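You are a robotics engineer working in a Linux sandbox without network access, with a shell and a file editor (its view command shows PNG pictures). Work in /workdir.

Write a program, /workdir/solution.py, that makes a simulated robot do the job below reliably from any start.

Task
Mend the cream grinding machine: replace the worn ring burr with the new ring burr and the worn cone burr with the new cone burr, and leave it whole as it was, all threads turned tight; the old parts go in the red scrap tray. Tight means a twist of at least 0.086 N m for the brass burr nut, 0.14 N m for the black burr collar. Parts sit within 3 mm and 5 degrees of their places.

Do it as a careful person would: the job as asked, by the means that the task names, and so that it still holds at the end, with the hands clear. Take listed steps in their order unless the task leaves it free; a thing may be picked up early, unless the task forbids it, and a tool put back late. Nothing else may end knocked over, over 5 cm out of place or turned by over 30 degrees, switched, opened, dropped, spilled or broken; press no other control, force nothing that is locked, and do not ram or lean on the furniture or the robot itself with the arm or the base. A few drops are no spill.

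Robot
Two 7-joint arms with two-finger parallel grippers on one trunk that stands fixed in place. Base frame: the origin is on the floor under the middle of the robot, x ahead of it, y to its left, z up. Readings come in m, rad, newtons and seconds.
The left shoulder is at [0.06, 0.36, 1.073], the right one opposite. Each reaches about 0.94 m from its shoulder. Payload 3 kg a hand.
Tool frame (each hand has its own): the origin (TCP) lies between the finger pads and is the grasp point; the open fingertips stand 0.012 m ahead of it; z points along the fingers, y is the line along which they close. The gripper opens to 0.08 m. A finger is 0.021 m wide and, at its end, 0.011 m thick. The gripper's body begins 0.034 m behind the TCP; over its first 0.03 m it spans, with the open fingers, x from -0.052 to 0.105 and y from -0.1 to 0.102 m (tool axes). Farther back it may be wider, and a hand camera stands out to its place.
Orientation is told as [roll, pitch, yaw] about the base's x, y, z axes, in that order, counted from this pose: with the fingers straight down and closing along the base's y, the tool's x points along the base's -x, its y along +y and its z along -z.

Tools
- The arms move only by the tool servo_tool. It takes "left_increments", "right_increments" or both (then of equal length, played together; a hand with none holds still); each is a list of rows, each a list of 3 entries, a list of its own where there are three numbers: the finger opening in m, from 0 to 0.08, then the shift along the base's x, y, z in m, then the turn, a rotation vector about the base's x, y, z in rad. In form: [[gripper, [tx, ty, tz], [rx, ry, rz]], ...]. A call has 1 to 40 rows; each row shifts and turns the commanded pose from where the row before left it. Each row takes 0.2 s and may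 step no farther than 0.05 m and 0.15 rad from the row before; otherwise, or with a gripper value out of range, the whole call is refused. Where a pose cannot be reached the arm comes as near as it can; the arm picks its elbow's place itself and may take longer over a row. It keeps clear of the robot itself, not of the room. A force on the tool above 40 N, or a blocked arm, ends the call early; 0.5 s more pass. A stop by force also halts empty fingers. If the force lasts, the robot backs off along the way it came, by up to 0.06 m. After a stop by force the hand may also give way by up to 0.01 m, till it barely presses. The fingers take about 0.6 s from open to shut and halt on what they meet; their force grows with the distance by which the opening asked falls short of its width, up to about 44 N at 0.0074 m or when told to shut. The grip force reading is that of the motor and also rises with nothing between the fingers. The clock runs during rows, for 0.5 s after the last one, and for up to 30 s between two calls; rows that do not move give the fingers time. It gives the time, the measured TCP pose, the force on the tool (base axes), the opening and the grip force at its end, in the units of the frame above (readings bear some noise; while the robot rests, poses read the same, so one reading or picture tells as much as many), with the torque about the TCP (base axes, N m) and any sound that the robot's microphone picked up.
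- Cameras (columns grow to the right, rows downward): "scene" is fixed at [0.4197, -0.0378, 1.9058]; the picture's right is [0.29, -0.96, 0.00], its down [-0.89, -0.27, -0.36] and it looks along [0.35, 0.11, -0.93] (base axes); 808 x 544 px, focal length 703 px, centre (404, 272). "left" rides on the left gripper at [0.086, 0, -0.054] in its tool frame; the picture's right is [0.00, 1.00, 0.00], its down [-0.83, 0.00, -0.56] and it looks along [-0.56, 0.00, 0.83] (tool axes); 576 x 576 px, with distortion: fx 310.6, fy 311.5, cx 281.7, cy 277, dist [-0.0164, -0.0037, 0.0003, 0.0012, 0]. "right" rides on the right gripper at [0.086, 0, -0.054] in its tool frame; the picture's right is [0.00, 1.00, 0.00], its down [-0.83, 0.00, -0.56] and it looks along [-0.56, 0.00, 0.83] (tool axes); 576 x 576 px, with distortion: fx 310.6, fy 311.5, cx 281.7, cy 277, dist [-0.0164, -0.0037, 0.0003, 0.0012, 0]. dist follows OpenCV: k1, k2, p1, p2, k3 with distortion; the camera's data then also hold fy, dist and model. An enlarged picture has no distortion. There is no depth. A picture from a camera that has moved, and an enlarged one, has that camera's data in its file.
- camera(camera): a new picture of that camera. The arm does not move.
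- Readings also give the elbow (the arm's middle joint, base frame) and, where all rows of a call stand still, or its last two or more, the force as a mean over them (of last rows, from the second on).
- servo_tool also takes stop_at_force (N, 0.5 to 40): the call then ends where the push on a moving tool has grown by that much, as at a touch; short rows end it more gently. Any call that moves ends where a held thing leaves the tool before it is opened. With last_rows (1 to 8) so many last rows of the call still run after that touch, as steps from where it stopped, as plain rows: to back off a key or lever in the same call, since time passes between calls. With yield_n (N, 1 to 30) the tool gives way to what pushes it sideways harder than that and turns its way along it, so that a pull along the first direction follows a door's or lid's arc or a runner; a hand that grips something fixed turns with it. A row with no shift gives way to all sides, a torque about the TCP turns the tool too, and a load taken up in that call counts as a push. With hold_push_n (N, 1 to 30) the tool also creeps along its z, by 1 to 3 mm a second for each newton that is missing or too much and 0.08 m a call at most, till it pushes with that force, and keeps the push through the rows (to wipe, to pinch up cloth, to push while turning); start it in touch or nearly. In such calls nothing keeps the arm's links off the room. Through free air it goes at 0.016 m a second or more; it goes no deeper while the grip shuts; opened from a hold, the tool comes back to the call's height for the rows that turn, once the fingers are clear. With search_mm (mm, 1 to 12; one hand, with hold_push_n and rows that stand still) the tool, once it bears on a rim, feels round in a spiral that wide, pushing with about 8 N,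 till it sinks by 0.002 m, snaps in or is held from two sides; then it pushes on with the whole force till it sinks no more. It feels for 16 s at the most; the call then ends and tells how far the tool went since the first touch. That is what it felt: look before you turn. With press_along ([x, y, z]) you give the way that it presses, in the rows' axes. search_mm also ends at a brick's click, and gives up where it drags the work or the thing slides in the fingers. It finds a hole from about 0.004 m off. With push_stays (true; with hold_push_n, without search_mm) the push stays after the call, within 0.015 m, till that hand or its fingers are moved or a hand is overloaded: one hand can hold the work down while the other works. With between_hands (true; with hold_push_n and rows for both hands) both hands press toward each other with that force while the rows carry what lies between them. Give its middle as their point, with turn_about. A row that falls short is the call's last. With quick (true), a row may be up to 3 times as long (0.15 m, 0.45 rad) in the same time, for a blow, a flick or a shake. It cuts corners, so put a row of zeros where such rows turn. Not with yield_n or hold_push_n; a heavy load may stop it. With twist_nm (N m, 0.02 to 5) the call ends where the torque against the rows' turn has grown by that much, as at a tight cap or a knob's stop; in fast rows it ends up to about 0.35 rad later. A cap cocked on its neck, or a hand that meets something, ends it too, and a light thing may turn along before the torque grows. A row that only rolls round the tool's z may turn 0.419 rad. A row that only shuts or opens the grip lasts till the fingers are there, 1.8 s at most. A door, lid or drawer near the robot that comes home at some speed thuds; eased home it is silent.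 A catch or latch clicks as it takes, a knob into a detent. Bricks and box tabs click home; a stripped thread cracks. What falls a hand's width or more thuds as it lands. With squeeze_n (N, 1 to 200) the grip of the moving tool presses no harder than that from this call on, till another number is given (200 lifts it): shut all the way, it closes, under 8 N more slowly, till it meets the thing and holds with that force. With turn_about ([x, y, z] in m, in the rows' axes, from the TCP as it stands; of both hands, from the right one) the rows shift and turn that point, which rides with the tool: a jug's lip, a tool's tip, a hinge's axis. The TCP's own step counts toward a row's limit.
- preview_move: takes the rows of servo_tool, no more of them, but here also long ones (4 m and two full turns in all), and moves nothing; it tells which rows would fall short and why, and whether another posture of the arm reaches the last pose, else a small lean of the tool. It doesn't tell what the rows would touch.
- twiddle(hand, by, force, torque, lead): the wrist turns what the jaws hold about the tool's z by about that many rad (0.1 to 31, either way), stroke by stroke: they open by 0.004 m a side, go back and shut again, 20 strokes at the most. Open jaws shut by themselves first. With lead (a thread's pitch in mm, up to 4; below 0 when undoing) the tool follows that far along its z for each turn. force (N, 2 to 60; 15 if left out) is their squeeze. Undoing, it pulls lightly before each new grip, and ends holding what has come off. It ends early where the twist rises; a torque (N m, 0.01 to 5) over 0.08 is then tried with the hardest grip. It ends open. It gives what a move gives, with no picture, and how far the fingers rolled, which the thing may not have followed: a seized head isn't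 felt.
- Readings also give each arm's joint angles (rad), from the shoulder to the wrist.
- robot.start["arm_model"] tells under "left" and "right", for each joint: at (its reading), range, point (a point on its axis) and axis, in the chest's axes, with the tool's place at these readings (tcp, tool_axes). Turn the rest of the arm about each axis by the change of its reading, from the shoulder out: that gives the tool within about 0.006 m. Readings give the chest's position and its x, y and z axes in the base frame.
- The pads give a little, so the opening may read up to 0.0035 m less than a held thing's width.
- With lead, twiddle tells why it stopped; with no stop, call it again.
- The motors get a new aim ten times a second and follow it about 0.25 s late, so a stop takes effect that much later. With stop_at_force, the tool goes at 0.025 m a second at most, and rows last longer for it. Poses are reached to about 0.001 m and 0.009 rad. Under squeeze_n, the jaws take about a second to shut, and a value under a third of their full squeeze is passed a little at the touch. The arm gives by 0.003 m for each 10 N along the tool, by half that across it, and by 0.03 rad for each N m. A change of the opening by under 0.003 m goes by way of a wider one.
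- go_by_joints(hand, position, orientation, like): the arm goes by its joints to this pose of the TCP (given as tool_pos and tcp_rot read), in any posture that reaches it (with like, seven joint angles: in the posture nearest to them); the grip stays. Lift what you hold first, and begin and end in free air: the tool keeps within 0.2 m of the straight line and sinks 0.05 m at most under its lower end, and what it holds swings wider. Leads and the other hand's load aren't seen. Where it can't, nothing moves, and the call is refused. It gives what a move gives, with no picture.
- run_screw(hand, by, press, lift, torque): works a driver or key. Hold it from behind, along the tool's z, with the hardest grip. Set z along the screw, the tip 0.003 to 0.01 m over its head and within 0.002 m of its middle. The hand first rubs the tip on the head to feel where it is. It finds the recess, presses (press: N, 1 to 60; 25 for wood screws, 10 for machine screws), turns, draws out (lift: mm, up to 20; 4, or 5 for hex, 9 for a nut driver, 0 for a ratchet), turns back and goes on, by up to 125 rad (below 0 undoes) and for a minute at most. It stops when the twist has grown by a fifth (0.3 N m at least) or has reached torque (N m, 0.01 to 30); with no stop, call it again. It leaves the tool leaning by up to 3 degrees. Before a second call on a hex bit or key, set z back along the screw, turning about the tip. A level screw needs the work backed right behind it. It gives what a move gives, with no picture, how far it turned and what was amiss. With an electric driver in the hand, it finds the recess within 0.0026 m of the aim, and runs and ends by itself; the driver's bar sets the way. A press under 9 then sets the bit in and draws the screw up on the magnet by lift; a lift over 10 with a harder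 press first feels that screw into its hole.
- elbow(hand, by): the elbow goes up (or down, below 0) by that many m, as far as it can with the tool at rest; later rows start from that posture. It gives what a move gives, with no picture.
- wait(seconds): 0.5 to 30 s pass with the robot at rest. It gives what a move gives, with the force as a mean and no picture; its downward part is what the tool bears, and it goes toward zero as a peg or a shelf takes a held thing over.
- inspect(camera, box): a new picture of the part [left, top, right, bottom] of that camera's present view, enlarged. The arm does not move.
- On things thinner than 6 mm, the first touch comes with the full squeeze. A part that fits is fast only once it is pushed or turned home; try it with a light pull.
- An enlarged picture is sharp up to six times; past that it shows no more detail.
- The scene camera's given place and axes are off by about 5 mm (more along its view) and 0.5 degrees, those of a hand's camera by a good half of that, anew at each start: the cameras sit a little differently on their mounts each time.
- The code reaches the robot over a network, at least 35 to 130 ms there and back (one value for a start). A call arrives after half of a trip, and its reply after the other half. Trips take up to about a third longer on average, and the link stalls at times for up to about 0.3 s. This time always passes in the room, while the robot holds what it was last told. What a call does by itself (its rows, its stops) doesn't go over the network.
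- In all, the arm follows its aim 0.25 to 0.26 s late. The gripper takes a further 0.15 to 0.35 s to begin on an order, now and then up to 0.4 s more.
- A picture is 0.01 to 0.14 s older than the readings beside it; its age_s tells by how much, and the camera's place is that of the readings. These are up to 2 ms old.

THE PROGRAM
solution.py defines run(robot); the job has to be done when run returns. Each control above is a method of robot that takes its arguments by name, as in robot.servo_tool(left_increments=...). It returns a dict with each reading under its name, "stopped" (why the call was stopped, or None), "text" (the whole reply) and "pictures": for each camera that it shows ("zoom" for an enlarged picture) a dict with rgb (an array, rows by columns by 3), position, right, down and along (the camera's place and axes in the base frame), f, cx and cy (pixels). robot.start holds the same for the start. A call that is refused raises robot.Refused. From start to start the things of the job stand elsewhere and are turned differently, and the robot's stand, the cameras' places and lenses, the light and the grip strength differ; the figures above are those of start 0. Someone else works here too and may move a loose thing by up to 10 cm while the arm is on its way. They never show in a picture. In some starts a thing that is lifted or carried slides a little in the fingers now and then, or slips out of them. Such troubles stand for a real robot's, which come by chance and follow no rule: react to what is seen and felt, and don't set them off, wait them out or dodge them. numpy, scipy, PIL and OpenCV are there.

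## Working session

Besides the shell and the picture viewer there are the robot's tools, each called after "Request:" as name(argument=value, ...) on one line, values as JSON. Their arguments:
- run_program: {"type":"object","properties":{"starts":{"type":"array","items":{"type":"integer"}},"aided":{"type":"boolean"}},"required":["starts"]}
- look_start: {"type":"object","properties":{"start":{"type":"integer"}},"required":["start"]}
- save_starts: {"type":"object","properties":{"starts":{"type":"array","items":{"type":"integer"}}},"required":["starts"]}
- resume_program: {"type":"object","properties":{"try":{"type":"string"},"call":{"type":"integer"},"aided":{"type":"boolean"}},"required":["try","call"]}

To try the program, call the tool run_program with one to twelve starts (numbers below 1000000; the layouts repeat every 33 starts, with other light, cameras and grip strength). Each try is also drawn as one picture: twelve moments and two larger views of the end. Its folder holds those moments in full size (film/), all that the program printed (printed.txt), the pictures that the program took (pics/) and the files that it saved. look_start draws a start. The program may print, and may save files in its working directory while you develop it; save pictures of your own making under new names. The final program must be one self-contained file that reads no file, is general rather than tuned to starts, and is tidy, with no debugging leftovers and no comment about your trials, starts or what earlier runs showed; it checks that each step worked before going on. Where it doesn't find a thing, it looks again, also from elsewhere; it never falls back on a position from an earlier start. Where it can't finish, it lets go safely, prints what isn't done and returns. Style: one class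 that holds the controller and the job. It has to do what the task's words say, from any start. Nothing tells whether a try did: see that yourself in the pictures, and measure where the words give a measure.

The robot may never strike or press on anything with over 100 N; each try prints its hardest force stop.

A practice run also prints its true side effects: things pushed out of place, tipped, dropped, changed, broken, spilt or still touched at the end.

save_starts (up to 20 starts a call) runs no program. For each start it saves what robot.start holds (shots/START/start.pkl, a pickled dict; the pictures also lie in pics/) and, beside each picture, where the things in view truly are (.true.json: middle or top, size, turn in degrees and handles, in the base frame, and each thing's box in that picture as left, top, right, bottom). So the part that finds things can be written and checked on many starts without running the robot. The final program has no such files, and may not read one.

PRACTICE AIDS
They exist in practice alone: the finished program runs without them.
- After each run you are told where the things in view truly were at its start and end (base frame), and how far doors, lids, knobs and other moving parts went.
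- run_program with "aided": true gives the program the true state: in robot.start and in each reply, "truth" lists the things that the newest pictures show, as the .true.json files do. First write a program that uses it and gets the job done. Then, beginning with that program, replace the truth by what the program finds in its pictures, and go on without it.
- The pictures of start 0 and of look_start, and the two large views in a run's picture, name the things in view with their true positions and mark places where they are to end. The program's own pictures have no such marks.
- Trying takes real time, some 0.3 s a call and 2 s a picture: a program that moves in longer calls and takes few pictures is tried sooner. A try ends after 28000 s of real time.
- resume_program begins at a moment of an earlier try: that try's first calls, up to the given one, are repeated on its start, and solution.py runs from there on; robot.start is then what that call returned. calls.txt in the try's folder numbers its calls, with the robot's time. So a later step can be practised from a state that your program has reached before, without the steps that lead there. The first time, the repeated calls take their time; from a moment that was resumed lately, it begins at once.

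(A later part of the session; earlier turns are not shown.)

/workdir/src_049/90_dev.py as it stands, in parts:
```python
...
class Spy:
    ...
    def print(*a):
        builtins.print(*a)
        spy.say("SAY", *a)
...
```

Request:
run_program(starts=[585,586,587,588,589,590,591,592,593,594,595,596])

```text
start 585: the program ran to its end; ended at 819 s after 467 calls; force stops 0; side effects: none; picture: runs/049_start585/film.png
truly, at the start (base frame, m): new cone burr middle [0.795, 0.235, 0.764], turned 171.0 degrees; new ring burr middle [0.673, 0.168, 0.764], turned 54.0 degrees; bean hopper middle [0.763, 0.01, 0.923], turned -90.0 degrees; black burr collar middle [0.763, 0.01, 0.885], turned -90.0 degrees; walnut hopper lid middle [0.763, 0.01, 0.955], turned -90.0 degrees; scrap top [0.858, -0.235, 0.756], turned -90.0 degrees
truly, at the end (base frame, m): bean hopper middle [0.763, 0.01, 0.923], turned -91.0 degrees; black burr collar middle [0.763, 0.01, 0.885], turned 114.0 degrees; walnut hopper lid middle [0.763, 0.01, 0.955], turned -91.0 degrees; worn ring burr middle [0.852, -0.274, 0.768], turned -53.0 degrees; worn cone burr middle [0.84, -0.207, 0.768], turned -119.0 degrees; scrap top [0.858, -0.235, 0.756], turned -90.0 degrees
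the nut holds against a twist of 0.11 N m or more
the collar holds against a twist of 0.17 N m or more
the machine is mended

start 586: the program ran to its end; ended at 811 s after 473 calls; force stops 0; side effects: none; picture: runs/049_start586/film.png
truly, at the start (base frame, m): new cone burr middle [0.608, 0.222, 0.764], turned 82.0 degrees; new ring burr middle [0.807, 0.173, 0.764], turned -14.0 degrees; bean hopper middle [0.713, 0.06, 0.923], turned -90.0 degrees; black burr collar middle [0.713, 0.06, 0.885], turned -90.0 degrees; walnut hopper lid middle [0.713, 0.06, 0.955], turned -90.0 degrees; scrap top [0.808, -0.185, 0.756], turned -90.0 degrees
truly, at the end (base frame, m): bean hopper middle [0.713, 0.06, 0.923], turned -91.0 degrees; black burr collar middle [0.713, 0.06, 0.885], turned 108.0 degrees; walnut hopper lid middle [0.713, 0.06, 0.955], turned -91.0 degrees; worn ring burr middle [0.807, -0.151, 0.768], turned -35.0 degrees; worn cone burr middle [0.807, -0.213, 0.768], turned -39.0 degrees; scrap top [0.808, -0.185, 0.756], turned -90.0 degrees
the nut holds against a twist of 0.11 N m or more
the collar holds against a twist of 0.17 N m or more
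the machine is mended

start 587: the program ran to its end; ended at 861 s after 505 calls; force stops 0; side effects: none; picture: runs/049_start587/film.png
truly, at the start (base frame, m): new cone burr middle [0.789, 0.239, 0.764], turned 102.0 degrees; new ring burr middle [0.745, 0.127, 0.764], turned -172.0 degrees; bean hopper middle [0.713, 0.01, 0.923], turned -90.0 degrees; black burr collar middle [0.713, 0.01, 0.885], turned -90.0 degrees; walnut hopper lid middle [0.713, 0.01, 0.955], turned -90.0 degrees; scrap top [0.808, -0.235, 0.756], turned -90.0 degrees; cream grinding machine middle [0.695, 0.009, 0.826], turned -90.0 degrees
truly, at the end (base frame, m): bean hopper middle [0.713, 0.01, 0.923], turned -90.0 degrees; black burr collar middle [0.713, 0.01, 0.885], turned 46.0 degrees; walnut hopper lid middle [0.713, 0.01, 0.955], turned -90.0 degrees; worn ring burr middle [0.809, -0.273, 0.768], turned 152.0 degrees; worn cone burr middle [0.808, -0.21, 0.768], turned -36.0 degrees; scrap top [0.808, -0.235, 0.756], turned -90.0 degrees
the nut holds against a twist of 0.11 N m or more
the collar holds against a twist of 0.17 N m or more
the machine is mended

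start 588: the program ran to its end; ended at 838 s after 484 calls; force stops 0; side effects: none; picture: runs/049_start588/film.png
truly, at the start (base frame, m): new cone burr middle [0.665, 0.114, 0.764], turned 45.0 degrees; new ring burr middle [0.636, 0.254, 0.764], turned -81.0 degrees; bean hopper middle [0.713, 0.01, 0.923], turned -90.0 degrees; black burr collar middle [0.713, 0.01, 0.885], turned -90.0 degrees; walnut hopper lid middle [0.713, 0.01, 0.955], turned -90.0 degrees; scrap top [0.808, -0.235, 0.756], turned -90.0 degrees
truly, at the end (base frame, m): bean hopper middle [0.713, 0.01, 0.923], turned -90.0 degrees; black burr collar middle [0.713, 0.01, 0.885], turned 114.0 degrees; walnut hopper lid middle [0.713, 0.01, 0.955], turned -90.0 degrees; worn ring burr middle [0.806, -0.271, 0.768], turned 152.0 degrees; worn cone burr middle [0.807, -0.21, 0.768], turned -38.0 degrees; scrap top [0.808, -0.235, 0.756], turned -90.0 degrees
the nut holds against a twist of 0.11 N m or more
the collar holds against a twist of 0.17 N m or more
the machine is mended

start 589: the program ran to its end; ended at 816 s after 475 calls; force stops 0; side effects: none; picture: runs/049_start589/film.png
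truly, at the start (base frame, m): new cone burr middle [0.592, 0.12, 0.764], turned 68.0 degrees; new ring burr middle [0.768, 0.124, 0.764], turned 28.0 degrees; bean hopper middle [0.713, 0.01, 0.923], turned -90.0 degrees; black burr collar middle [0.713, 0.01, 0.885], turned -90.0 degrees; walnut hopper lid middle [0.713, 0.01, 0.955], turned -90.0 degrees; scrap top [0.808, -0.235, 0.756], turned -90.0 degrees; cream grinding machine middle [0.695, 0.009, 0.826], turned -90.0 degrees
truly, at the end (base frame, m): bean hopper middle [0.713, 0.01, 0.923], turned -97.0 degrees; black burr collar middle [0.713, 0.01, 0.885], turned 113.0 degrees; walnut hopper lid middle [0.713, 0.01, 0.955], turned -97.0 degrees; worn ring burr middle [0.809, -0.27, 0.768], turned 152.0 degrees; worn cone burr middle [0.808, -0.209, 0.768], turned -36.0 degrees; scrap top [0.808, -0.235, 0.756], turned -90.0 degrees
the nut holds against a twist of 0.11 N m or more
the collar holds against a twist of 0.17 N m or more
the machine is mended

start 590: the program ran to its end; ended at 852 s after 480 calls; force stops 0; side effects: none; picture: runs/049_start590/film.png
truly, at the start (base frame, m): new cone burr middle [0.603, 0.137, 0.764], turned -36.0 degrees; new ring burr middle [0.734, 0.244, 0.764], turned -101.0 degrees; bean hopper middle [0.713, 0.01, 0.923], turned -90.0 degrees; black burr collar middle [0.713, 0.01, 0.885], turned -90.0 degrees; walnut hopper lid middle [0.713, 0.01, 0.955], turned -90.0 degrees; scrap top [0.808, -0.235, 0.756], turned -90.0 degrees
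truly, at the end (base frame, m): bean hopper middle [0.713, 0.009, 0.923], turned -91.0 degrees; black burr collar middle [0.713, 0.01, 0.885], turned 113.0 degrees; walnut hopper lid middle [0.713, 0.009, 0.955], turned -91.0 degrees; worn ring burr middle [0.805, -0.27, 0.768], turned 152.0 degrees; worn cone burr middle [0.806, -0.207, 0.768], turned -36.0 degrees; scrap top [0.808, -0.235, 0.756], turned -90.0 degrees
the nut holds against a twist of 0.11 N m or more
the collar holds against a twist of 0.17 N m or more
the machine is mended

start 591: the program ran to its end; ended at 890 s after 535 calls; force stops 0; side effects: none; picture: runs/049_start591/film.png
truly, at the start (base frame, m): new cone burr middle [0.799, 0.225, 0.764], turned -134.0 degrees; new ring burr middle [0.84, 0.106, 0.764], turned 6.0 degrees; bean hopper middle [0.763, -0.04, 0.923], turned -90.0 degrees; black burr collar middle [0.763, -0.04, 0.885], turned -90.0 degrees; walnut hopper lid middle [0.763, -0.04, 0.955], turned -90.0 degrees; scrap top [0.858, -0.285, 0.756], turned -90.0 degrees
truly, at the end (base frame, m): bean hopper middle [0.763, -0.04, 0.923], turned -88.0 degrees; black burr collar middle [0.763, -0.04, 0.885], turned 112.0 degrees; walnut hopper lid middle [0.763, -0.04, 0.955], turned -88.0 degrees; worn ring burr middle [0.859, -0.318, 0.768], turned -26.0 degrees; worn cone burr middle [0.838, -0.258, 0.768], turned -119.0 degrees; scrap top [0.858, -0.285, 0.756], turned -90.0 degrees
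the nut holds against a twist of 0.11 N m or more
the collar holds against a twist of 0.17 N m or more
the machine is mended

start 592: the program ran to its end; ended at 795 s after 454 calls; force stops 0; side effects: none; picture: runs/049_start592/film.png
truly, at the start (base frame, m): new cone burr middle [0.656, 0.252, 0.764], turned 38.0 degrees; new ring burr middle [0.733, 0.304, 0.764], turned -127.0 degrees; bean hopper middle [0.713, 0.06, 0.923], turned -90.0 degrees; black burr collar middle [0.713, 0.06, 0.885], turned -90.0 degrees; walnut hopper lid middle [0.713, 0.06, 0.955], turned -90.0 degrees; scrap top [0.808, -0.185, 0.756], turned -90.0 degrees; cream grinding machine middle [0.695, 0.059, 0.826], turned -90.0 degrees; red scrap tray middle [0.808, -0.185, 0.765], turned -90.0 degrees
truly, at the end (base frame, m): bean hopper middle [0.713, 0.06, 0.923], turned -90.0 degrees; black burr collar middle [0.713, 0.06, 0.885], turned 114.0 degrees; walnut hopper lid middle [0.713, 0.06, 0.955], turned -90.0 degrees; worn ring burr middle [0.807, -0.149, 0.768], turned -35.0 degrees; worn cone burr middle [0.807, -0.212, 0.768], turned -39.0 degrees; scrap top [0.808, -0.185, 0.756], turned -90.0 degrees
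the nut holds against a twist of 0.11 N m or more
the collar holds against a twist of 0.17 N m or more
the machine is mended

start 593: the program ran to its end; ended at 974 s after 547 calls; force stops 0; side effects: none; picture: runs/049_start593/film.png
truly, at the start (base frame, m): new cone burr middle [0.806, 0.061, 0.764], turned 150.0 degrees; new ring burr middle [0.799, 0.177, 0.764], turned -113.0 degrees; bean hopper middle [0.763, -0.04, 0.923], turned -90.0 degrees; black burr collar middle [0.763, -0.04, 0.885], turned -90.0 degrees; walnut hopper lid middle [0.763, -0.04, 0.955], turned -90.0 degrees; scrap top [0.858, -0.285, 0.756], turned -90.0 degrees
truly, at the end (base frame, m): bean hopper middle [0.763, -0.04, 0.923], turned -91.0 degrees; black burr collar middle [0.763, -0.04, 0.885], turned 113.0 degrees; walnut hopper lid middle [0.763, -0.04, 0.955], turned -91.0 degrees; worn ring burr middle [0.858, -0.327, 0.768], turned -40.0 degrees; worn cone burr middle [0.84, -0.269, 0.768], turned 154.0 degrees; scrap top [0.858, -0.285, 0.756], turned -90.0 degrees
the worn cone slipped out of the right hand
the nut holds against a twist of 0.11 N m or more
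the collar holds against a twist of 0.17 N m or more
the machine is mended

start 594: the program ran to its end; ended at 855 s after 493 calls; force stops 0; side effects: none; picture: runs/049_start594/film.png
truly, at the start (base frame, m): new cone burr middle [0.655, 0.193, 0.764], turned -126.0 degrees; new ring burr middle [0.823, 0.285, 0.764], turned -32.0 degrees; bean hopper middle [0.763, 0.06, 0.923], turned -90.0 degrees; black burr collar middle [0.763, 0.06, 0.885], turned -90.0 degrees; walnut hopper lid middle [0.763, 0.06, 0.955], turned -90.0 degrees; scrap top [0.858, -0.185, 0.756], turned -90.0 degrees
truly, at the end (base frame, m): bean hopper middle [0.764, 0.059, 0.923], turned -90.0 degrees; black burr collar middle [0.763, 0.059, 0.885], turned 113.0 degrees; walnut hopper lid middle [0.764, 0.059, 0.955], turned -90.0 degrees; worn ring burr middle [0.857, -0.226, 0.768], turned -118.0 degrees; worn cone burr middle [0.852, -0.159, 0.768], turned -71.0 degrees; scrap top [0.858, -0.186, 0.756], turned -90.0 degrees
the nut holds against a twist of 0.11 N m or more
the collar holds against a twist of 0.17 N m or more
the machine is mended

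start 595: the program ran to its end; ended at 826 s after 475 calls; force stops 0; side effects: none; picture: runs/049_start595/film.png
truly, at the start (base frame, m): new cone burr middle [0.568, 0.128, 0.759], turned -32.0 degrees; new ring burr middle [0.727, 0.151, 0.764], turned -79.0 degrees; bean hopper middle [0.713, 0.01, 0.923], turned -90.0 degrees; black burr collar middle [0.713, 0.01, 0.885], turned -90.0 degrees; walnut hopper lid middle [0.713, 0.01, 0.955], turned -90.0 degrees; scrap top [0.808, -0.235, 0.756], turned -90.0 degrees
truly, at the end (base frame, m): bean hopper middle [0.713, 0.01, 0.923], turned -91.0 degrees; black burr collar middle [0.713, 0.01, 0.885], turned 113.0 degrees; walnut hopper lid middle [0.713, 0.01, 0.955], turned -91.0 degrees; worn ring burr middle [0.805, -0.271, 0.768], turned 152.0 degrees; worn cone burr middle [0.806, -0.213, 0.768], turned -36.0 degrees; scrap top [0.808, -0.235, 0.756], turned -90.0 degrees
the nut holds against a twist of 0.11 N m or more
the collar holds against a twist of 0.17 N m or more
the machine is mended

start 596: the program ran to its end; ended at 946 s after 577 calls; force stops 0; side effects: none; picture: runs/049_start596/film.png
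truly, at the start (base frame, m): new cone burr middle [0.649, 0.266, 0.764], turned -123.0 degrees; new ring burr middle [0.756, 0.156, 0.764], turned 102.0 degrees; bean hopper middle [0.763, 0.06, 0.923], turned -90.0 degrees; black burr collar middle [0.763, 0.06, 0.885], turned -90.0 degrees; walnut hopper lid middle [0.763, 0.06, 0.955], turned -90.0 degrees; scrap top [0.858, -0.185, 0.756], turned -90.0 degrees
truly, at the end (base frame, m): bean hopper middle [0.764, 0.059, 0.923], turned -89.0 degrees; black burr collar middle [0.763, 0.06, 0.885], turned 114.0 degrees; walnut hopper lid middle [0.764, 0.059, 0.955], turned -89.0 degrees; worn ring burr middle [0.858, -0.227, 0.768], turned -119.0 degrees; worn cone burr middle [0.85, -0.16, 0.768], turned -171.0 degrees; scrap top [0.858, -0.185, 0.756], turned -90.0 degrees
the nut holds against a twist of 0.11 N m or more
the collar holds against a twist of 0.17 N m or more
the machine is mended
```

```bash
cd /workdir && cat x31.py | head -40; python3 x31.py 049; head -5 runs/049_start587/calls.txt | cut -c1-300; grep -n "twiddle\|twist_nm" runs/049_start587/calls.txt | cut -c1-260
```

```text
import glob,sys,cv2,numpy as np
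tiles=[]
for run in sorted(glob.glob('runs/'+sys.argv[1]+'_*')):
    z=sorted(glob.glob(run+'/pics/*_zoom.png'),key=lambda f:int(f.split('/')[-1].split('_')[0]))
    for k in (-11,-8):
        im=cv2.resize(cv2.imread(z[k])[::-1,::-1].copy(),(260,260),interpolation=cv2.INTER_AREA)
        cv2.putText(im,run[-3:],(4,16),0,0.55,(0,255,255),2); tiles.append(im)
cv2.imwrite('v.png',np.vstack([np.hstack(tiles[i:i+6]) for i in range(0,len(tiles),6)]))
1 0.1 s camera
2 2.9 s camera
3 4.7 s camera
4 6.4 s inspect
5 9.2 s servo_tool
```

```bash
cd /workdir && grep -n "def " solution.py | sed -n 60,200p
```

```text
654:    def set_fingers(self, hand, opening, **options):
659:    def grip(self, hand, name, squeeze=30):
668:    def holds(self, hand, name):
675:    def release(self, hand):
681:    def force(self, hand):
686:    def feel_round(self, hand, width):
693:    def wrist(self, hand, poses):
701:    def reach(self, hand, poses):
705:    def within_reach(self, hand, poses):
714:    def fitters(self):
719:    def turns_of(self, hand, place, count=23):
723:    def hand_points(poses, opening):
731:    def load_points(self, hand, poses):
736:    def lowest(self, hand, poses):
741:    def on_board(self, points):
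745:    def ground(self, points):
756:    def machine_boxes(self):
761:    def obstacles(self, without=()):
781:    def surroundings(self):
787:    def room(self, hand, poses, opening, target=None, laden=False):
813:    def poses_at(self, hand, name, foot, tilts=UPRIGHT):
822:    def placing_poses(self, hand, spot, tilts):
830:    def merits(self, hand, poses, opening, target=None, laden=False, cost=None):
845:    def handiest(self, hand, poses, *conditions, **more):
850:    def pick_pose(self, hand, name):
861:    def awkward_pose(self, hand, name):
865:    def tilted_pose(self, hand, name, foot, axis, hemmed_in=False):
913:    def in_the_way(self, name):
927:    def wall_pose(self, hand, name):
947:    def drag_way(self, hand, name, pose):
961:    def righting_pitches(self, hand):
969:    def bare_board(self, name, gap):
979:    def spot_merits(self, name, takers):
1003:    def ease_of_fetching(self, name, foot, axis, takers):
1010:    def free_spot(self, hand, name, takers):
1040:    def tray_pose(self, hand, name):
1054:    def in_tray(self, name):
1060:    def way(self, hand, goal):
1068:        def is_free(way, growth):
1095:    def go(self, hand, goal):
1112:    def view(self, camera, reply):
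1120:    def picture(self, camera):
1123:    def lens_at(self, hand, pose):
1129:    def close_up(self, camera, middle, radius):
1139:    def view_pose(self, hand, point, distance, pitch, yaw, aside=0.0):
1147:    def in_sight(self, eye, point, without=(), margin=0.0):
1152:    def look_over(self, hand, point, distance):
1165:    def find_machine(self):
1183:    def calibration_poses(self, hand, point, count):
1203:    def calibrate(self, hand):
1224:    def look_round(self, yaws):
1237:    def survey(self):
1264:    def take_stock(self):
1272:    def spot_tray(self, view):
1286:    def likeness(self, view, name):
1292:    def has_colour(self, view, name, foot, axis):
1297:    def is_mistaken(self, view, name, foot, axis):
1317:    def look_at(self, hand, name, foot, axis, doubt):
1343:    def spot_part(self, hand, name):
1373:    def viewpoints(self, near=None):
1385:    def search(self, name, near=None):
1394:    def look_at_machine(self, hand, name, doubt=0.0015, aside=0.0):
1405:    def place_machine(self, hand, thorough=False):
1421:    def find_on_machine(self, hand, name, secured=False):
1449:    def look_in_hand(self, hand):
1470:    def roll(self, hand, angle, pitch, rate=0.35, **options):
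1475:    def regrip(self, hand, name, yaw, squeeze=30):
1482:    def comes_free(self, hand, pull=5.0):
1490:    def unscrew(self, hand, name, tight):
1507:    def screw_down(self, hand, name):
1523:    def tighten(self, hand, name):
1538:    def take(self, hand, name, foot, axis):
1551:    def feel_down(self, hand, name, pose):
1564:    def back_up(self, hand):
1567:    def close_on(self, hand, name, pose, squeeze=30):
1580:    def lift_off(self, hand, name):
1603:    def approach(self, hand, name, plan, opening):
1624:    def pick(self, hand, name, plan):
1632:    def drag(self, hand, name, plan):
1649:    def set_down(self, hand, name, pose):
1654:        def height():
1678:    def fit(self, hand, name):
1718:    def where(self, name):
1729:    def find(self, hand, name):
1738:    def fetch(self, name, goal, takers):
1764:    def put_down(self, hand, takers, scrap=False):
1780:    def move(self, name, goal):
1798:    def bring(self, name, goal):
1807:    def undone(self):
1811:    def mend(self):
1821:    def withdraw(self, hand):
1835:    def run(self):
1850:def run(robot):
```

View /workdir/v.png

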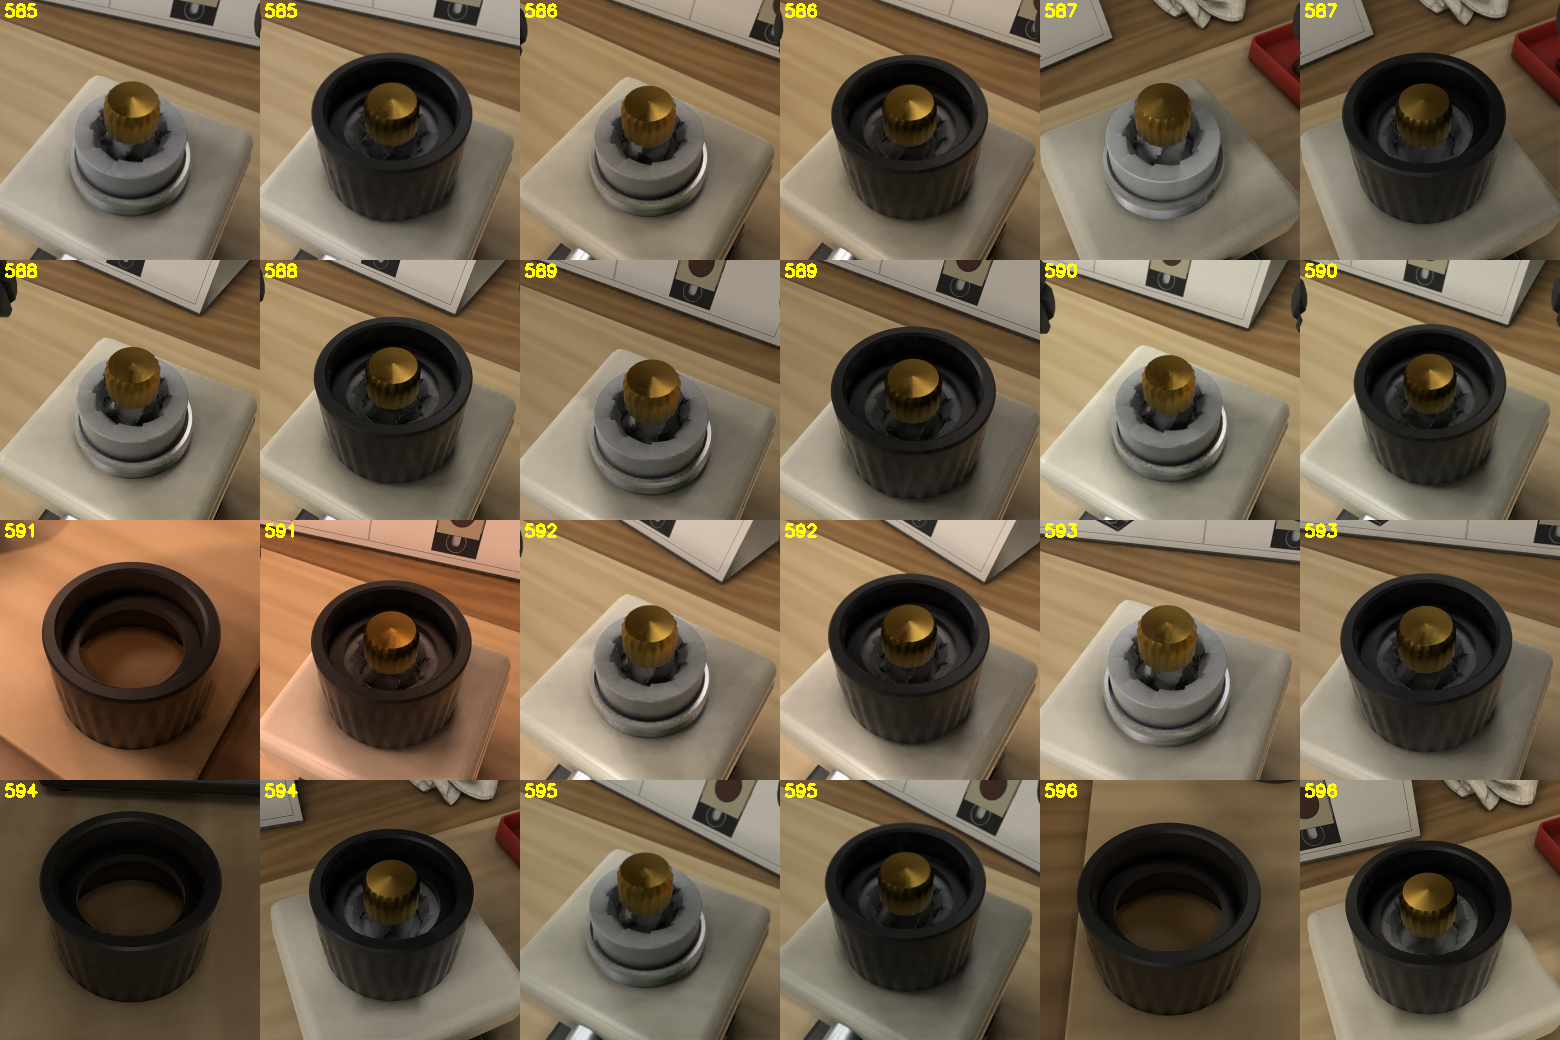

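```bash
cd /workdir && sed -n 1394,1851p solution.py
```

```text
    def look_at_machine(self, hand, name, doubt=0.0015, aside=0.0):
        """A close picture of the machine's top, from over a part that is or may be on it."""
        shape = shape_of(name)
        top = shape["seat"] + shape["height"]
        pose = np.r_[raised(self.machine, max(top, 0.15) + 0.035 + 4 * doubt), 0, 0,
                     self.azimuth(hand, self.machine) + aside]
        self.set_fingers(hand, 0.08)
        self.go(hand, self.within_reach(hand, pose))
        half = (max(top, 0.165) - 0.112) / 2
        return self.close_up(hand, raised(self.machine, 0.112 + half), half + 0.02 + 3 * doubt)

    def place_machine(self, hand, thorough=False):
        """Measure the machine's place anew, and which way it faces if it has moved."""
        pieces = stack_of(self.fitted[3:]) or BARE_MACHINE + stack_of(self.fitted)
        before = self.machine
        for doubt, aside in ((0.0015, 0.0), (0.005, 0.8), (0.035, -0.8), (0.0015, 0.4)):
            view = self.look_at_machine(hand, (self.fitted or ["cone"])[-1], doubt, aside)
            foot, _, seen = locate(view, pieces, self.machine, UP, (doubt, 0.0003, 0.0001))
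            if seen > 0.6:
                self.machine = np.r_[foot[:2], self.machine[2]]
                if doubt < 0.01:
                    break
        else:
            print("the machine is hard to make out")
        if thorough or np.linalg.norm(self.machine - before) > 0.002:
            self.look_round(self.machine_yaw + np.radians(range(-48, 49, 4)))

    def find_on_machine(self, hand, name, secured=False):
        """Look whether a part is on the machine. If it is home and was secured, it is fitted."""
        shape, piece = shape_of(name), [(kind_of(name), 0.0)]
        view = self.look_at_machine(hand, name)
        home = raised(self.machine, shape["seat"])
        sightings = []
        for lift in np.arange(0, shape["clear"] - shape["seat"], 0.008):
            below = [(kind, seat - shape["seat"] - lift)
                     for kind, seat in BARE_MACHINE + stack_of(self.fitted)]
            found = locate(view, piece, raised(home, lift), UP,
                           (0.002, 0.003, 0.09) if lift else (0.001, 0.002, 0.04), below)
            if found[2] > 0.58 and found[0][2] > home[2] - 0.003 \
                    and (found[2] > 0.8 or self.has_colour(view, name, *found[:2])) \
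                    and not self.is_mistaken(view, name, *found[:2]):
                sightings.append(found)
                if found[2] > 0.8:
                    break
        self.perched.pop(name, None)
        if not sightings:
            return self.look_at(hand, name, raised(self.machine, 0.115), UP, 0.018)
        foot, axis, _ = max(sightings, key=lambda found: found[2])
        off = (foot - home) / (0.008, 0.008, 0.002)  # the machine may have shifted with it
        if secured and np.linalg.norm(off) < 1 and lean_of(axis) < 0.06:
            self.fitted.append(name)
        else:
            self.perched[name] = foot
        return True

    def look_in_hand(self, hand):
        """Measure how the held part sits in the fingers. Gives its foot and its axis."""
        name = self.held[hand]
        shape, piece = shape_of(name), [(kind_of(name), 0.0)]
        pose = self.measured(hand)
        axes = tool_axes(pose)
        foot, axis = pose[:3] + axes @ self.in_hand[hand][0], axes @ self.in_hand[hand][1]
        middle = raised(middle_of(name, foot, axis), -0.1 * shape["height"])
        view = self.close_up(hand, middle, 1.2 * size_of(name) + 0.008)
        found = locate(view, piece, foot, axis, (0.002, 0.003, 0.05))
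        for slid in np.array([0.0, 0.15, 0.3, 0.45]) * shape["height"]:
            if found[2] < 0.78:
                other = locate(view, piece, raised(foot, -slid), axis, (0.003, 0.003, 0.13))
                found = max(found, other, key=lambda each: each[2])
        if found[2] > 0.55:
            foot, axis, _ = found
            self.in_hand[hand] = ((foot - pose[:3]) @ axes, axis @ axes)
        return foot, axis

    # ------------------------------------------------------------------ threads

    def roll(self, hand, angle, pitch, rate=0.35, **options):
        """Turn about the shaft (anticlockwise above 0) and follow the thread."""
        goal = self.aim[hand] + [0, 0, pitch * angle / (2 * np.pi), 0, 0, angle]
        return self.travel(hand, goal, turn=rate, **options)

    def regrip(self, hand, name, yaw, squeeze=30):
        """Let go of a threaded part, turn the hand back and grip again."""
        self.release(hand)
        self.roll(hand, yaw - self.aim[hand][5], 0.0, rate=0.41)
        self.trim(hand, np.r_[self.machine[:2], self.measured(hand)[2], 0, 0, yaw], 0.0007)
        return self.grip(hand, name, squeeze)

    def comes_free(self, hand, pull=5.0):
        """Pull lightly. True if the part follows; otherwise the hand is back where it was."""
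        before = self.aim[hand]
        if not self.feel(hand, 0.006, force=pull, speed=0.008) and self.force(hand)[2] > -4.0:
            return True
        self.travel(hand, before, speed=0.02)
        return False

    def unscrew(self, hand, name, tight):
        """Undo the gripped part. True once it is off its thread and still held."""
        shape = shape_of(name)
        low, high = self.turns_of(hand, self.machine, 2)
        if not tight and self.comes_free(hand, 9.0):
            return True
        self.roll(hand, 0.7 if tight else 0.3, shape["pitch"], rate=0.1, settle=0)
        for _ in range(2 * shape["turns"] + 3):
            jammed = self.roll(hand, high - self.aim[hand][5], shape["pitch"], twist_nm=0.3)
            if not self.holds(hand, name):
                return False
            if self.comes_free(hand, 9.0 if jammed else 5.0):
                return True
            if not self.regrip(hand, name, low):
                return False
        return False

    def screw_down(self, hand, name):
        """Run the gripped part, which rests on its thread, down and tighten it."""
        shape = shape_of(name)
        low, high = self.turns_of(hand, self.machine, 2)
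        self.travel(hand, raised(self.aim[hand], -0.001), speed=0.005)
        for stroke in range(2 * shape["turns"] + 3):
            stop = self.roll(hand, low - self.aim[hand][5], shape["pitch"], rate=0.3,
                             twist_nm=0.6 * shape["twists"][-1])
            if stroke == 0 and self.comes_free(hand):
                return False
            if not self.regrip(hand, name, high, 200 if stop else 30):
                return False
            if stop and self.tighten(hand, name):
                return True
        return False

    def tighten(self, hand, name):
        """Turn on slowly, as far as the pads allow. True if new grips meet the twist at once."""
        shape = shape_of(name)
        start = self.aim[hand][5]
        wanted, least = shape["twists"]
        for twist, angle in ((wanted, 0.8), (least, 0.25)) * 2:
            stop = self.roll(hand, -angle, shape["pitch"], rate=0.03, twist_nm=twist)
            self.regrip(hand, name, start, 200)
            if twist == least and "torque" not in (stop or ""):
                return False
        print(f"the {name} holds against a twist of {least} N m or more")
        return True

    # ------------------------------------------------------------------ handling the parts

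    def take(self, hand, name, foot, axis):
        """Note that the hand has a part. Unless the pads hold it at a slant, they centre it."""
        pose = self.measured(hand)
        foot, axis = np.array([foot - pose[:3], axis]) @ tool_axes(pose)
        squared = abs(axis[1]) < 0.7 and self.now[hand + "_width"] < shape_of(name)["width"] + 0.001
        if squared or not self.slanted[hand]:
            foot[1] = axis[1] = 0.0
        self.held[hand], self.in_hand[hand] = name, (foot, axis / np.linalg.norm(axis))
        self.loose.pop(name, None)
        self.perched.pop(name, None)
        if name == "hopper":
            self.hopper_yaw -= pose[5]

    def feel_down(self, hand, name, pose):
        """From over a part, feel down to this pose. True if nothing was in the way."""
        shape = shape_of(name)
        free = self.home_in(hand, np.r_[pose[:2], self.aim[hand][2], pose[3:]], 0.001)
        for height in (shape["height"] - shape["grip"] + FINGER_TIP + 0.006, 0.0):
            change = pose[2] + height - self.measured(hand)[2]
            free = free and not self.feel(hand, change, 4.0, 0.025) \
                and self.trim(hand, raised(pose, height), 0.0008)
        if not free:
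            self.failed_poses[hand].append(pose)
            self.blocked.append(raised(self.aim[hand][:3], -FINGER_TIP))
        return free

    def back_up(self, hand):
        self.travel(hand, self.within_reach(hand, raised(self.aim[hand], 0.06)), 0.06, settle=2)

    def close_on(self, hand, name, pose, squeeze=30):
        """From over a part, feel down to this pose and grip. True if the fingers have it."""
        axis = self.loose[name][1] if name in self.loose else UP
        self.slanted[hand] = abs(axis @ tool_axes(pose)[:, 1]) > 0.21
        self.opening[hand] = gape(name)
        if self.feel_down(hand, name, pose):
            if self.grip(hand, name, squeeze):
                return True
            self.failed_poses[hand].append(pose)
            self.set_fingers(hand, gape(name))
        self.back_up(hand)
        return False

    def lift_off(self, hand, name):
        """Take the topmost part off the machine, so that it hangs in the hand above it."""
        shape = shape_of(name)
        threaded = "pitch" in shape
        tight = name in self.fitted
        if tight:
            self.place_machine(hand)
            self.fitted.remove(name)
            self.perched[name] = raised(self.machine, shape["seat"])
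        yaw = self.azimuth(hand, self.machine) + (YAW_RANGE[hand][0] if threaded else 0.0)
        pose = np.r_[raised(self.perched[name], shape["grip"]), 0, 0, yaw]
        self.set_fingers(hand, gape(name))
        if not self.go(hand, self.within_reach(hand, raised(pose, 0.05))) \
                or not self.close_on(hand, name, pose, 200 if threaded else 30):
            return
        top = self.machine[2] + shape["clear"] + shape["grip"] + 0.012
        if (threaded and not self.unscrew(hand, name, tight)) \
                or self.feel(hand, top - self.aim[hand][2], force=12.0, speed=0.025):
            self.set_fingers(hand, gape(name))
            self.feel(hand, top - self.aim[hand][2], force=12.0, speed=0.025)
            return
        self.take(hand, name, raised(self.measured(hand)[:3], -shape["grip"]), UP)

    def approach(self, hand, name, plan, opening):
        """Go over a loose part and look at it again. Gives the planned pose, or None."""
        self.set_fingers(hand, max(opening, 0.05))
        for _ in range(3):
            option = plan(hand, name)
            foot, axis = self.loose[name]
            if option is None:
                return None
            if not self.go(hand, raised(option[1], 0.06)):
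                self.failed_poses[hand].append(option[1])
                return None
            if not self.look_at(hand, name, foot, axis, 0.004):
                eye, middle = self.lens_at(hand, self.aim[hand])["eye"], middle_of(name, foot, axis)
                return None if self.in_sight(eye, middle, (name,), 0.008) else option[1]
            moved, tilted = np.array(self.loose[name]) - (foot, axis)
            pose = option[1] + np.r_[moved, 0, 0, 0]
            if np.linalg.norm(moved) < 0.005 and np.linalg.norm(tilted) < 0.1 \
                    and min(self.room(hand, pose, opening, name)[0], self.reach(hand, pose)) > 0:
                return pose
        return None

    def pick(self, hand, name, plan):
        """Pick a loose part up, unless it is no longer where it was."""
        pose = self.approach(hand, name, plan, gape(name))
        if pose is not None and self.close_on(hand, name, pose):
            height = 0.09 if self.in_tray(name) else 0.03
            self.take(hand, name, *self.loose[name])
            self.travel(hand, self.within_reach(hand, raised(self.aim[hand], height)), speed=0.06)

    def drag(self, hand, name, plan):
        """Take a hollow part that no hand gets round by its wall, and out into the open."""
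        pose = self.approach(hand, name, plan, WALL_OPENING)
        shift = None if pose is None else self.drag_way(hand, name, pose)
        if shift is None:
            return
        self.set_fingers(hand, WALL_OPENING)
        if self.feel_down(hand, name, pose) or self.measured(hand)[2] < pose[2] + 0.003:
            self.set_fingers(hand, 0.0, squeeze_n=10)
            goal = self.aim[hand] + np.r_[shift, 0, 0, 0]
            self.travel(hand, [raised(self.aim[hand], 0.003), raised(goal, 0.003), goal], 0.025,
                        stop_at_force=8.0)
            self.set_fingers(hand, WALL_OPENING + 0.004)
            shift = (self.measured(hand) - pose)[:3] * (1, 1, 0)
            self.loose[name] = (self.loose[name][0] + shift, UP)
        self.back_up(hand)

    def set_down(self, hand, name, pose):
        """Lower the held part in this pose till it stands, and let go. True if it came to that."""
        spot = self.load_points(hand, pose[None])[0].mean(0)
        spot[2] = self.ground(spot)

        def height():
            return self.lowest(hand, self.measured(hand)[None])[0] - spot[2]

        if not self.go(hand, raised(pose, 0.04)):
            return False
        self.look_in_hand(hand)
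        shift = spot - self.load_points(hand, self.measured(hand)[None])[0].mean(0)
        over = self.aim[hand] + np.r_[shift[:2], 0, 0, 0, 0]
        self.travel(hand, self.within_reach(hand, over), 0.06)
        self.feel(hand, -height() - 0.012, speed=0.015)
        if self.holds(hand, name) and height() > 0.005:
            self.look_in_hand(hand)
        if not self.holds(hand, name):
            return False
        if height() > 0.008:
            print(f"something is in the way of the {name}")
            self.blocked.append(raised(self.aim[hand][:3], -FINGER_TIP))
            self.back_up(hand)
            return False
        self.loose[name] = resting(name, spot, tool_axes(self.aim[hand]) @ self.in_hand[hand][1])
        self.release(hand)
        self.back_up(hand)
        return True

    def fit(self, hand, name):
        """Put the held part on the machine. It stays in the hand if it will not go on."""
        shape = shape_of(name)
        threaded = "pitch" in shape
        pose = np.r_[raised(self.machine, shape["clear"] + shape["grip"]), 0, 0,
                     self.azimuth(hand, self.machine)]
        if lean_of(-self.in_hand[hand][1]) > 0.1 \
                or not self.go(hand, self.within_reach(hand, raised(pose, headroom(name)))) \
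                or lean_of(self.look_in_hand(hand)[1]) > 0.07:
            return
        yaws = self.turns_of(hand, self.machine, 100)
        if threaded:
            pose[5] = yaws[-1]
        elif name == "hopper":
            pose[5] = yaws[np.argmax(np.cos(yaws + self.hopper_yaw))]
        self.roll(hand, pose[5] - self.aim[hand][5], 0.0, rate=0.25)
        pose[:3] = raised(self.machine, shape["clear"]) - tool_axes(pose) @ self.in_hand[hand][0]
        self.home_in(hand, raised(pose, 0.002), 0.0004)
        if not self.holds(hand, name):
            return
        landing = shape["seat"] + shape.get("pitch", 0) * shape.get("turns", 0)
        home = pose[2] - shape["clear"] + landing
        for attempt in range(4):
            self.feel(hand, home - 0.008 - self.aim[hand][2], force=5.0)
            if self.holds(hand, name) and self.measured(hand)[2] > home + 0.002:
                foot, _ = self.look_in_hand(hand)
                home = self.measured(hand)[2] - foot[2] + self.machine[2] + landing
            short = self.measured(hand)[2] - home
            if not self.holds(hand, name) or short < 0.002 or attempt == 3:
                break
            self.feel_round(hand, 3)
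        if self.holds(hand, name) and short > 0.003:
            self.feel(hand, pose[2] + 0.015 - self.aim[hand][2], force=15.0, speed=0.025)
            if self.holds(hand, name) and self.measured(hand)[2] > pose[2]:
                return
        secured = not threaded or (self.holds(hand, name) and self.screw_down(hand, name))
        self.release(hand)
        self.back_up(hand)
        self.find_on_machine(hand, name, secured)

    def where(self, name):
        if name in self.fitted:
            return "machine"
        if name in self.perched:
            return "shaft"
        if name not in self.loose:
            return None
        if self.loose[name][0][2] > self.machine[2] + 0.09:
            return "housing"
        return "tray" if self.in_tray(name) else "board"

    def find(self, hand, name):
        """After an attempt to move a part, see where it is now."""
        if self.where(name) in ("board", "tray") \
                and self.look_at(hand, name, *self.loose[name], 0.004):
            return
        near = self.loose.pop(name)[0] if name in self.loose else self.measured(hand)[:3]
        if np.hypot(*(near - self.machine)[:2]) > 0.07 or not self.find_on_machine(hand, name):
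            self.search(name, np.r_[near[:2], self.ground(near)])

    def fetch(self, name, goal, takers):
        """Try to get a part into a hand, if possible that of a taker. Gives the hand."""
        if self.where(name) in ("machine", "shaft"):
            hand = self.fitters()[-1]
            self.lift_off(hand, name)
            return hand
        for plan, act in ((self.pick_pose, self.pick), (self.wall_pose, self.drag),
                          (self.awkward_pose, self.pick)):
            options = {hand: plan(hand, name) for hand in HANDS}
            merits = {hand: option[0] + 0.01 * (hand in takers)
                      - 0.02 * abs(option[1][1] - self.shoulder[hand][1])
                      for hand, option in options.items() if option}
            if merits:
                hand = max(merits, key=merits.get)
                if goal == "machine" and hand in takers:
                    self.place_machine(hand)
                act(hand, name, plan)
                return hand
        other = self.in_the_way(name)
        if other:
            self.move(other, "board")
        else:
            print(f"neither hand can get at the {name} where it seems to be")
            self.dead_ends.append(self.loose.pop(name)[0])
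        return takers[0]

    def put_down(self, hand, takers, scrap=False):
        """Set the held part into the tray if it is scrap and can be, or else on the board.

        False if it slipped out of the hand first."""
        name = self.held[hand]
        for _ in range(4):
            if not self.holds(hand, name):
                print(f"the {name} slipped out of the {hand} hand")
                self.release(hand)
                return False
            pose = self.tray_pose(hand, name) if scrap else None
            pose = self.free_spot(hand, name, takers) if pose is None else pose
            if pose is not None and self.set_down(hand, name, pose):
                return True
        raise RuntimeError(f"there is no room to set the {name} down")

    def move(self, name, goal):
        """Take a part once towards the "board", "tray" or "machine", and see where it is."""
        takers = ["right"] if goal == "tray" else self.fitters()
        hand = self.fetch(name, goal, takers)
        if self.held[hand] and goal == "machine" and hand in takers:
            self.fit(hand, name)
            if self.where(name):
                return
        scrap = goal == "tray" and hand in takers
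        fell = self.held[hand] and not self.put_down(hand, takers, scrap)
        surprised, self.blocked = bool(self.blocked), []
        self.find(hand, name)
        if surprised:
            self.take_stock()
        if fell and self.where(name) == goal == "tray" \
                and (self.pick_pose("right", name) or self.awkward_pose("right", name)):
            self.move(name, goal)  # to lay it there properly

    def bring(self, name, goal):
        """Get a part to its goal, whatever happens on the way."""
        while self.where(name) != goal:
            if self.attempts == 12:
                raise RuntimeError(f"the {name} did not get to the {goal}")
            self.move(name, goal)
            self.attempts += 1
        self.attempts = 0

    def undone(self):
        goals = {"worn ring": "tray", "worn cone": "tray", **dict.fromkeys(NEW_BUILD, "machine")}
        return {name: goal for name, goal in goals.items() if self.where(name) != goal}

    def mend(self):
        self.survey()
        for name in reversed(OLD_BUILD):
            self.bring(name, "tray" if name.startswith("worn") else "board")
        for name in NEW_BUILD:
            self.bring(name, "machine")
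        self.take_stock()
        for name, goal in self.undone().items():
            self.bring(name, goal)

    def withdraw(self, hand):
        """Let go safely of what the hand may hold, and take it clear of the work."""
        try:
            if self.held[hand]:
                self.put_down(hand, [hand])
        except RuntimeError:
            self.feel(hand, self.machine[2] - self.aim[hand][2], speed=0.02)
        if self.opening[hand] == 0:
            self.release(hand)
            self.back_up(hand)
        if not self.go(hand, self.rest[hand]):
            self.back_up(hand)
            self.go(hand, self.rest[hand])

    def run(self):
        try:
            self.mend()
            checked = True
        except (RuntimeError, self.robot.Refused) as trouble:
            print("stopped:", trouble)
            checked = False
        if self.machine is not None:
            for hand in sorted(HANDS, key=lambda hand: self.held[hand] is None):
                self.withdraw(hand)
        missing = ", ".join(f"the {name} to the {goal}" for name, goal in self.undone().items())
        print("the machine is mended" if checked and not missing else
              "not done: " + (missing or "the last look over the work"))


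def run(robot):
    BurrChange(robot).run()
```

```bash
cd /workdir && ls runs/049_start587/pics | tail -30; tail -130 runs/049_start587/calls.txt | awk '{printf "%s:%s:%s  ", $1,$2,substr($4,1,4)} END{print ""}'; echo; tail -130 runs/049_start588/calls.txt | awk '{printf "%s:%s:%s  ", $1,$2,substr($4,1,4)} END{print ""}'
```

```text
451_zoom.json
451_zoom.png
455_zoom.json
455_zoom.png
458_zoom.json
458_zoom.png
468_zoom.json
468_zoom.png
514_zoom.json
514_zoom.png
518_zoom.json
518_zoom.png
521_zoom.json
521_zoom.png
530_zoom.json
530_zoom.png
540_zoom.json
540_zoom.png
543_zoom.json
543_zoom.png
545_right.json
545_right.png
548_left.json
548_left.png
551_right.json
551_right.png
553_zoom.json
553_zoom.png
555_zoom.json
555_zoom.png
376:666.8:serv  377:670.2:serv  378:670.2:insp  379:671.9:serv  380:672.9:serv  381:675.2:serv  382:676.6:serv  383:677.5:serv  384:678.5:serv  385:680.1:serv  386:681.5:serv  387:684.9:serv  388:685.9:serv  389:686.0:insp  390:687.0:serv  391:688.3:serv  392:689.3:serv  393:690.2:serv  394:691.2:serv  395:695.4:serv  396:695.5:insp  397:698.6:serv  398:699.7:serv  399:701.1:serv  400:703.0:serv  401:704.2:serv  402:705.4:serv  403:705.5:insp  404:706.8:serv  405:707.7:serv  406:707.8:insp  407:708.9:serv  408:711.1:serv  409:711.2:insp  410:713.1:serv  411:714.1:serv  412:715.8:serv  413:717.8:serv  414:718.8:serv  415:720.5:serv  416:721.9:serv  417:725.9:serv  418:726.9:serv  419:726.9:insp  420:729.7:serv  421:731.0:serv  422:732.0:serv  423:733.0:serv  424:733.9:serv  425:734.9:serv  426:739.4:serv  427:740.4:serv  428:744.8:serv  429:746.0:serv  430:747.0:serv  431:748.5:serv  432:752.1:serv  433:753.1:serv  434:754.4:serv  435:758.9:serv  436:760.0:serv  437:763.6:serv  438:765.0:serv  439:766.9:serv  440:767.9:serv  441:769.6:serv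  442:771.3:serv  443:774.2:serv  444:775.4:serv  445:776.4:serv  446:778.1:serv  447:779.0:serv  448:780.5:serv  449:781.5:serv  450:783.1:serv  451:784.1:serv  452:785.3:serv  453:786.2:serv  454:787.8:serv  455:788.7:serv  456:789.9:serv  457:790.9:serv  458:792.5:serv  459:794.0:serv  460:795.9:serv  461:797.5:serv  462:801.3:serv  463:801.4:insp  464:802.6:serv  465:805.9:serv  466:809.1:serv  467:809.2:insp  468:810.2:serv  469:812.7:serv  470:812.8:insp  471:814.3:serv  472:815.2:serv  473:816.6:serv  474:819.2:serv  475:820.9:serv  476:822.3:serv  477:826.2:serv  478:827.1:serv  479:827.2:insp  480:828.5:serv  481:829.8:serv  482:830.8:serv  483:833.5:serv  484:834.9:serv  485:836.9:serv  486:838.1:serv  487:839.2:serv  488:839.3:insp  489:840.5:serv  490:841.5:serv  491:841.6:insp  492:843.8:serv  493:843.9:came  494:846.2:serv  495:848.6:serv  496:848.7:came  497:851.3:serv  498:854.1:serv  499:854.2:came  500:855.7:serv  501:855.7:insp  502:857.4:serv  503:857.4:insp  504:858.7:serv  505:861.5:serv  

355:634.1:serv  356:634.2:insp  357:635.9:serv  358:636.9:serv  359:639.3:serv  360:640.3:serv  361:641.7:serv  362:643.6:serv  363:645.0:serv  364:649.8:serv  365:650.8:serv  366:650.9:insp  367:652.0:serv  368:653.5:serv  369:654.5:serv  370:655.4:serv  371:656.5:serv  372:657.5:serv  373:662.5:serv  374:663.5:serv  375:665.5:serv  376:666.5:serv  377:667.7:serv  378:667.8:insp  379:670.1:serv  380:673.5:serv  381:676.9:serv  382:677.0:insp  383:678.1:serv  384:681.0:serv  385:681.1:insp  386:683.0:serv  387:684.0:serv  388:685.8:serv  389:687.8:serv  390:689.5:serv  391:690.9:serv  392:695.5:serv  393:696.5:serv  394:696.6:insp  395:700.7:serv  396:702.1:serv  397:703.1:serv  398:704.1:serv  399:705.1:serv  400:706.1:serv  401:710.7:serv  402:711.7:serv  403:716.1:serv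  404:717.5:serv  405:718.5:serv  406:719.7:serv  407:723.3:serv  408:725.0:serv  409:729.5:serv  410:730.6:serv  411:734.2:serv  412:735.9:serv  413:737.9:serv  414:739.1:serv  415:740.9:serv  416:742.6:serv  417:744.6:serv  418:745.8:serv  419:746.8:serv  420:748.5:serv  421:749.4:serv  422:750.9:serv  423:751.9:serv  424:752.9:serv  425:754.6:serv  426:755.7:serv  427:756.9:serv  428:757.9:serv  429:758.9:serv  430:760.9:serv  431:761.8:serv  432:763.5:serv  433:764.5:serv  434:766.2:serv  435:767.9:serv  436:769.9:serv  437:771.1:serv  438:772.5:elbo  439:778.5:serv  440:778.6:insp  441:779.9:serv  442:780.9:serv  443:781.0:insp  444:782.1:serv  445:784.5:serv  446:784.6:insp  447:786.3:serv  448:787.3:serv  449:788.7:serv  450:789.7:serv  451:792.1:serv  452:793.8:serv  453:795.2:serv  454:799.5:serv  455:800.5:serv  456:800.6:insp  457:801.9:serv  458:803.2:serv  459:804.3:serv  460:805.3:serv  461:806.3:serv  462:809.2:serv  463:810.7:serv  464:812.7:serv  465:813.7:serv  466:814.9:serv  467:815.0:insp  468:816.3:serv  469:817.3:serv  470:817.4:insp  471:819.7:serv  472:819.8:came  473:822.3:serv  474:824.7:serv  475:824.8:came  476:827.6:serv  477:830.4:serv  478:830.5:came  479:832.2:serv  480:832.3:insp  481:834.1:serv  482:834.2:insp  483:835.6:serv  484:838.4:serv  
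```

```bash
cd /workdir && cat > solution.py <<'EOF'
import numpy as np


def run(robot):
    s = robot.start
    print({k: s[k] for k in s if k.endswith(("width", "tcp_rot", "tool_pos", "torque", "grasp_force"))})
    hand = "left" if s["left_width"] < 0.065 else "right"

    def collar():
        r = robot.camera(camera=hand)
        return [t for t in r["truth"] if "collar" in str(t)][:1]

    print(collar())
    for k in range(8):
        r = robot.servo_tool(**{hand + "_increments": [[0.0, [0, 0, 0], [0, 0, -0.01]]] + [[0.0, [0, 0, 0], [0, 0, 0]]] * 3}, squeeze_n=200)
        print("cw", r[hand + "_tcp_rot"][2], r[hand + "_torque"][2], r["stopped"])
        if r[hand + "_torque"][2] > 0.2:
            break
    print(collar())
    for k in range(30):
        r = robot.servo_tool(**{hand + "_increments": [[0.0, [0, 0, 0], [0, 0, 0.02]]] + [[0.0, [0, 0, 0], [0, 0, 0]]] * 2}, squeeze_n=200)
        print("ccw", r[hand + "_tcp_rot"][2], r[hand + "_torque"][2], r["stopped"])
    print(collar())
EOF
```

```text
(no output)
```

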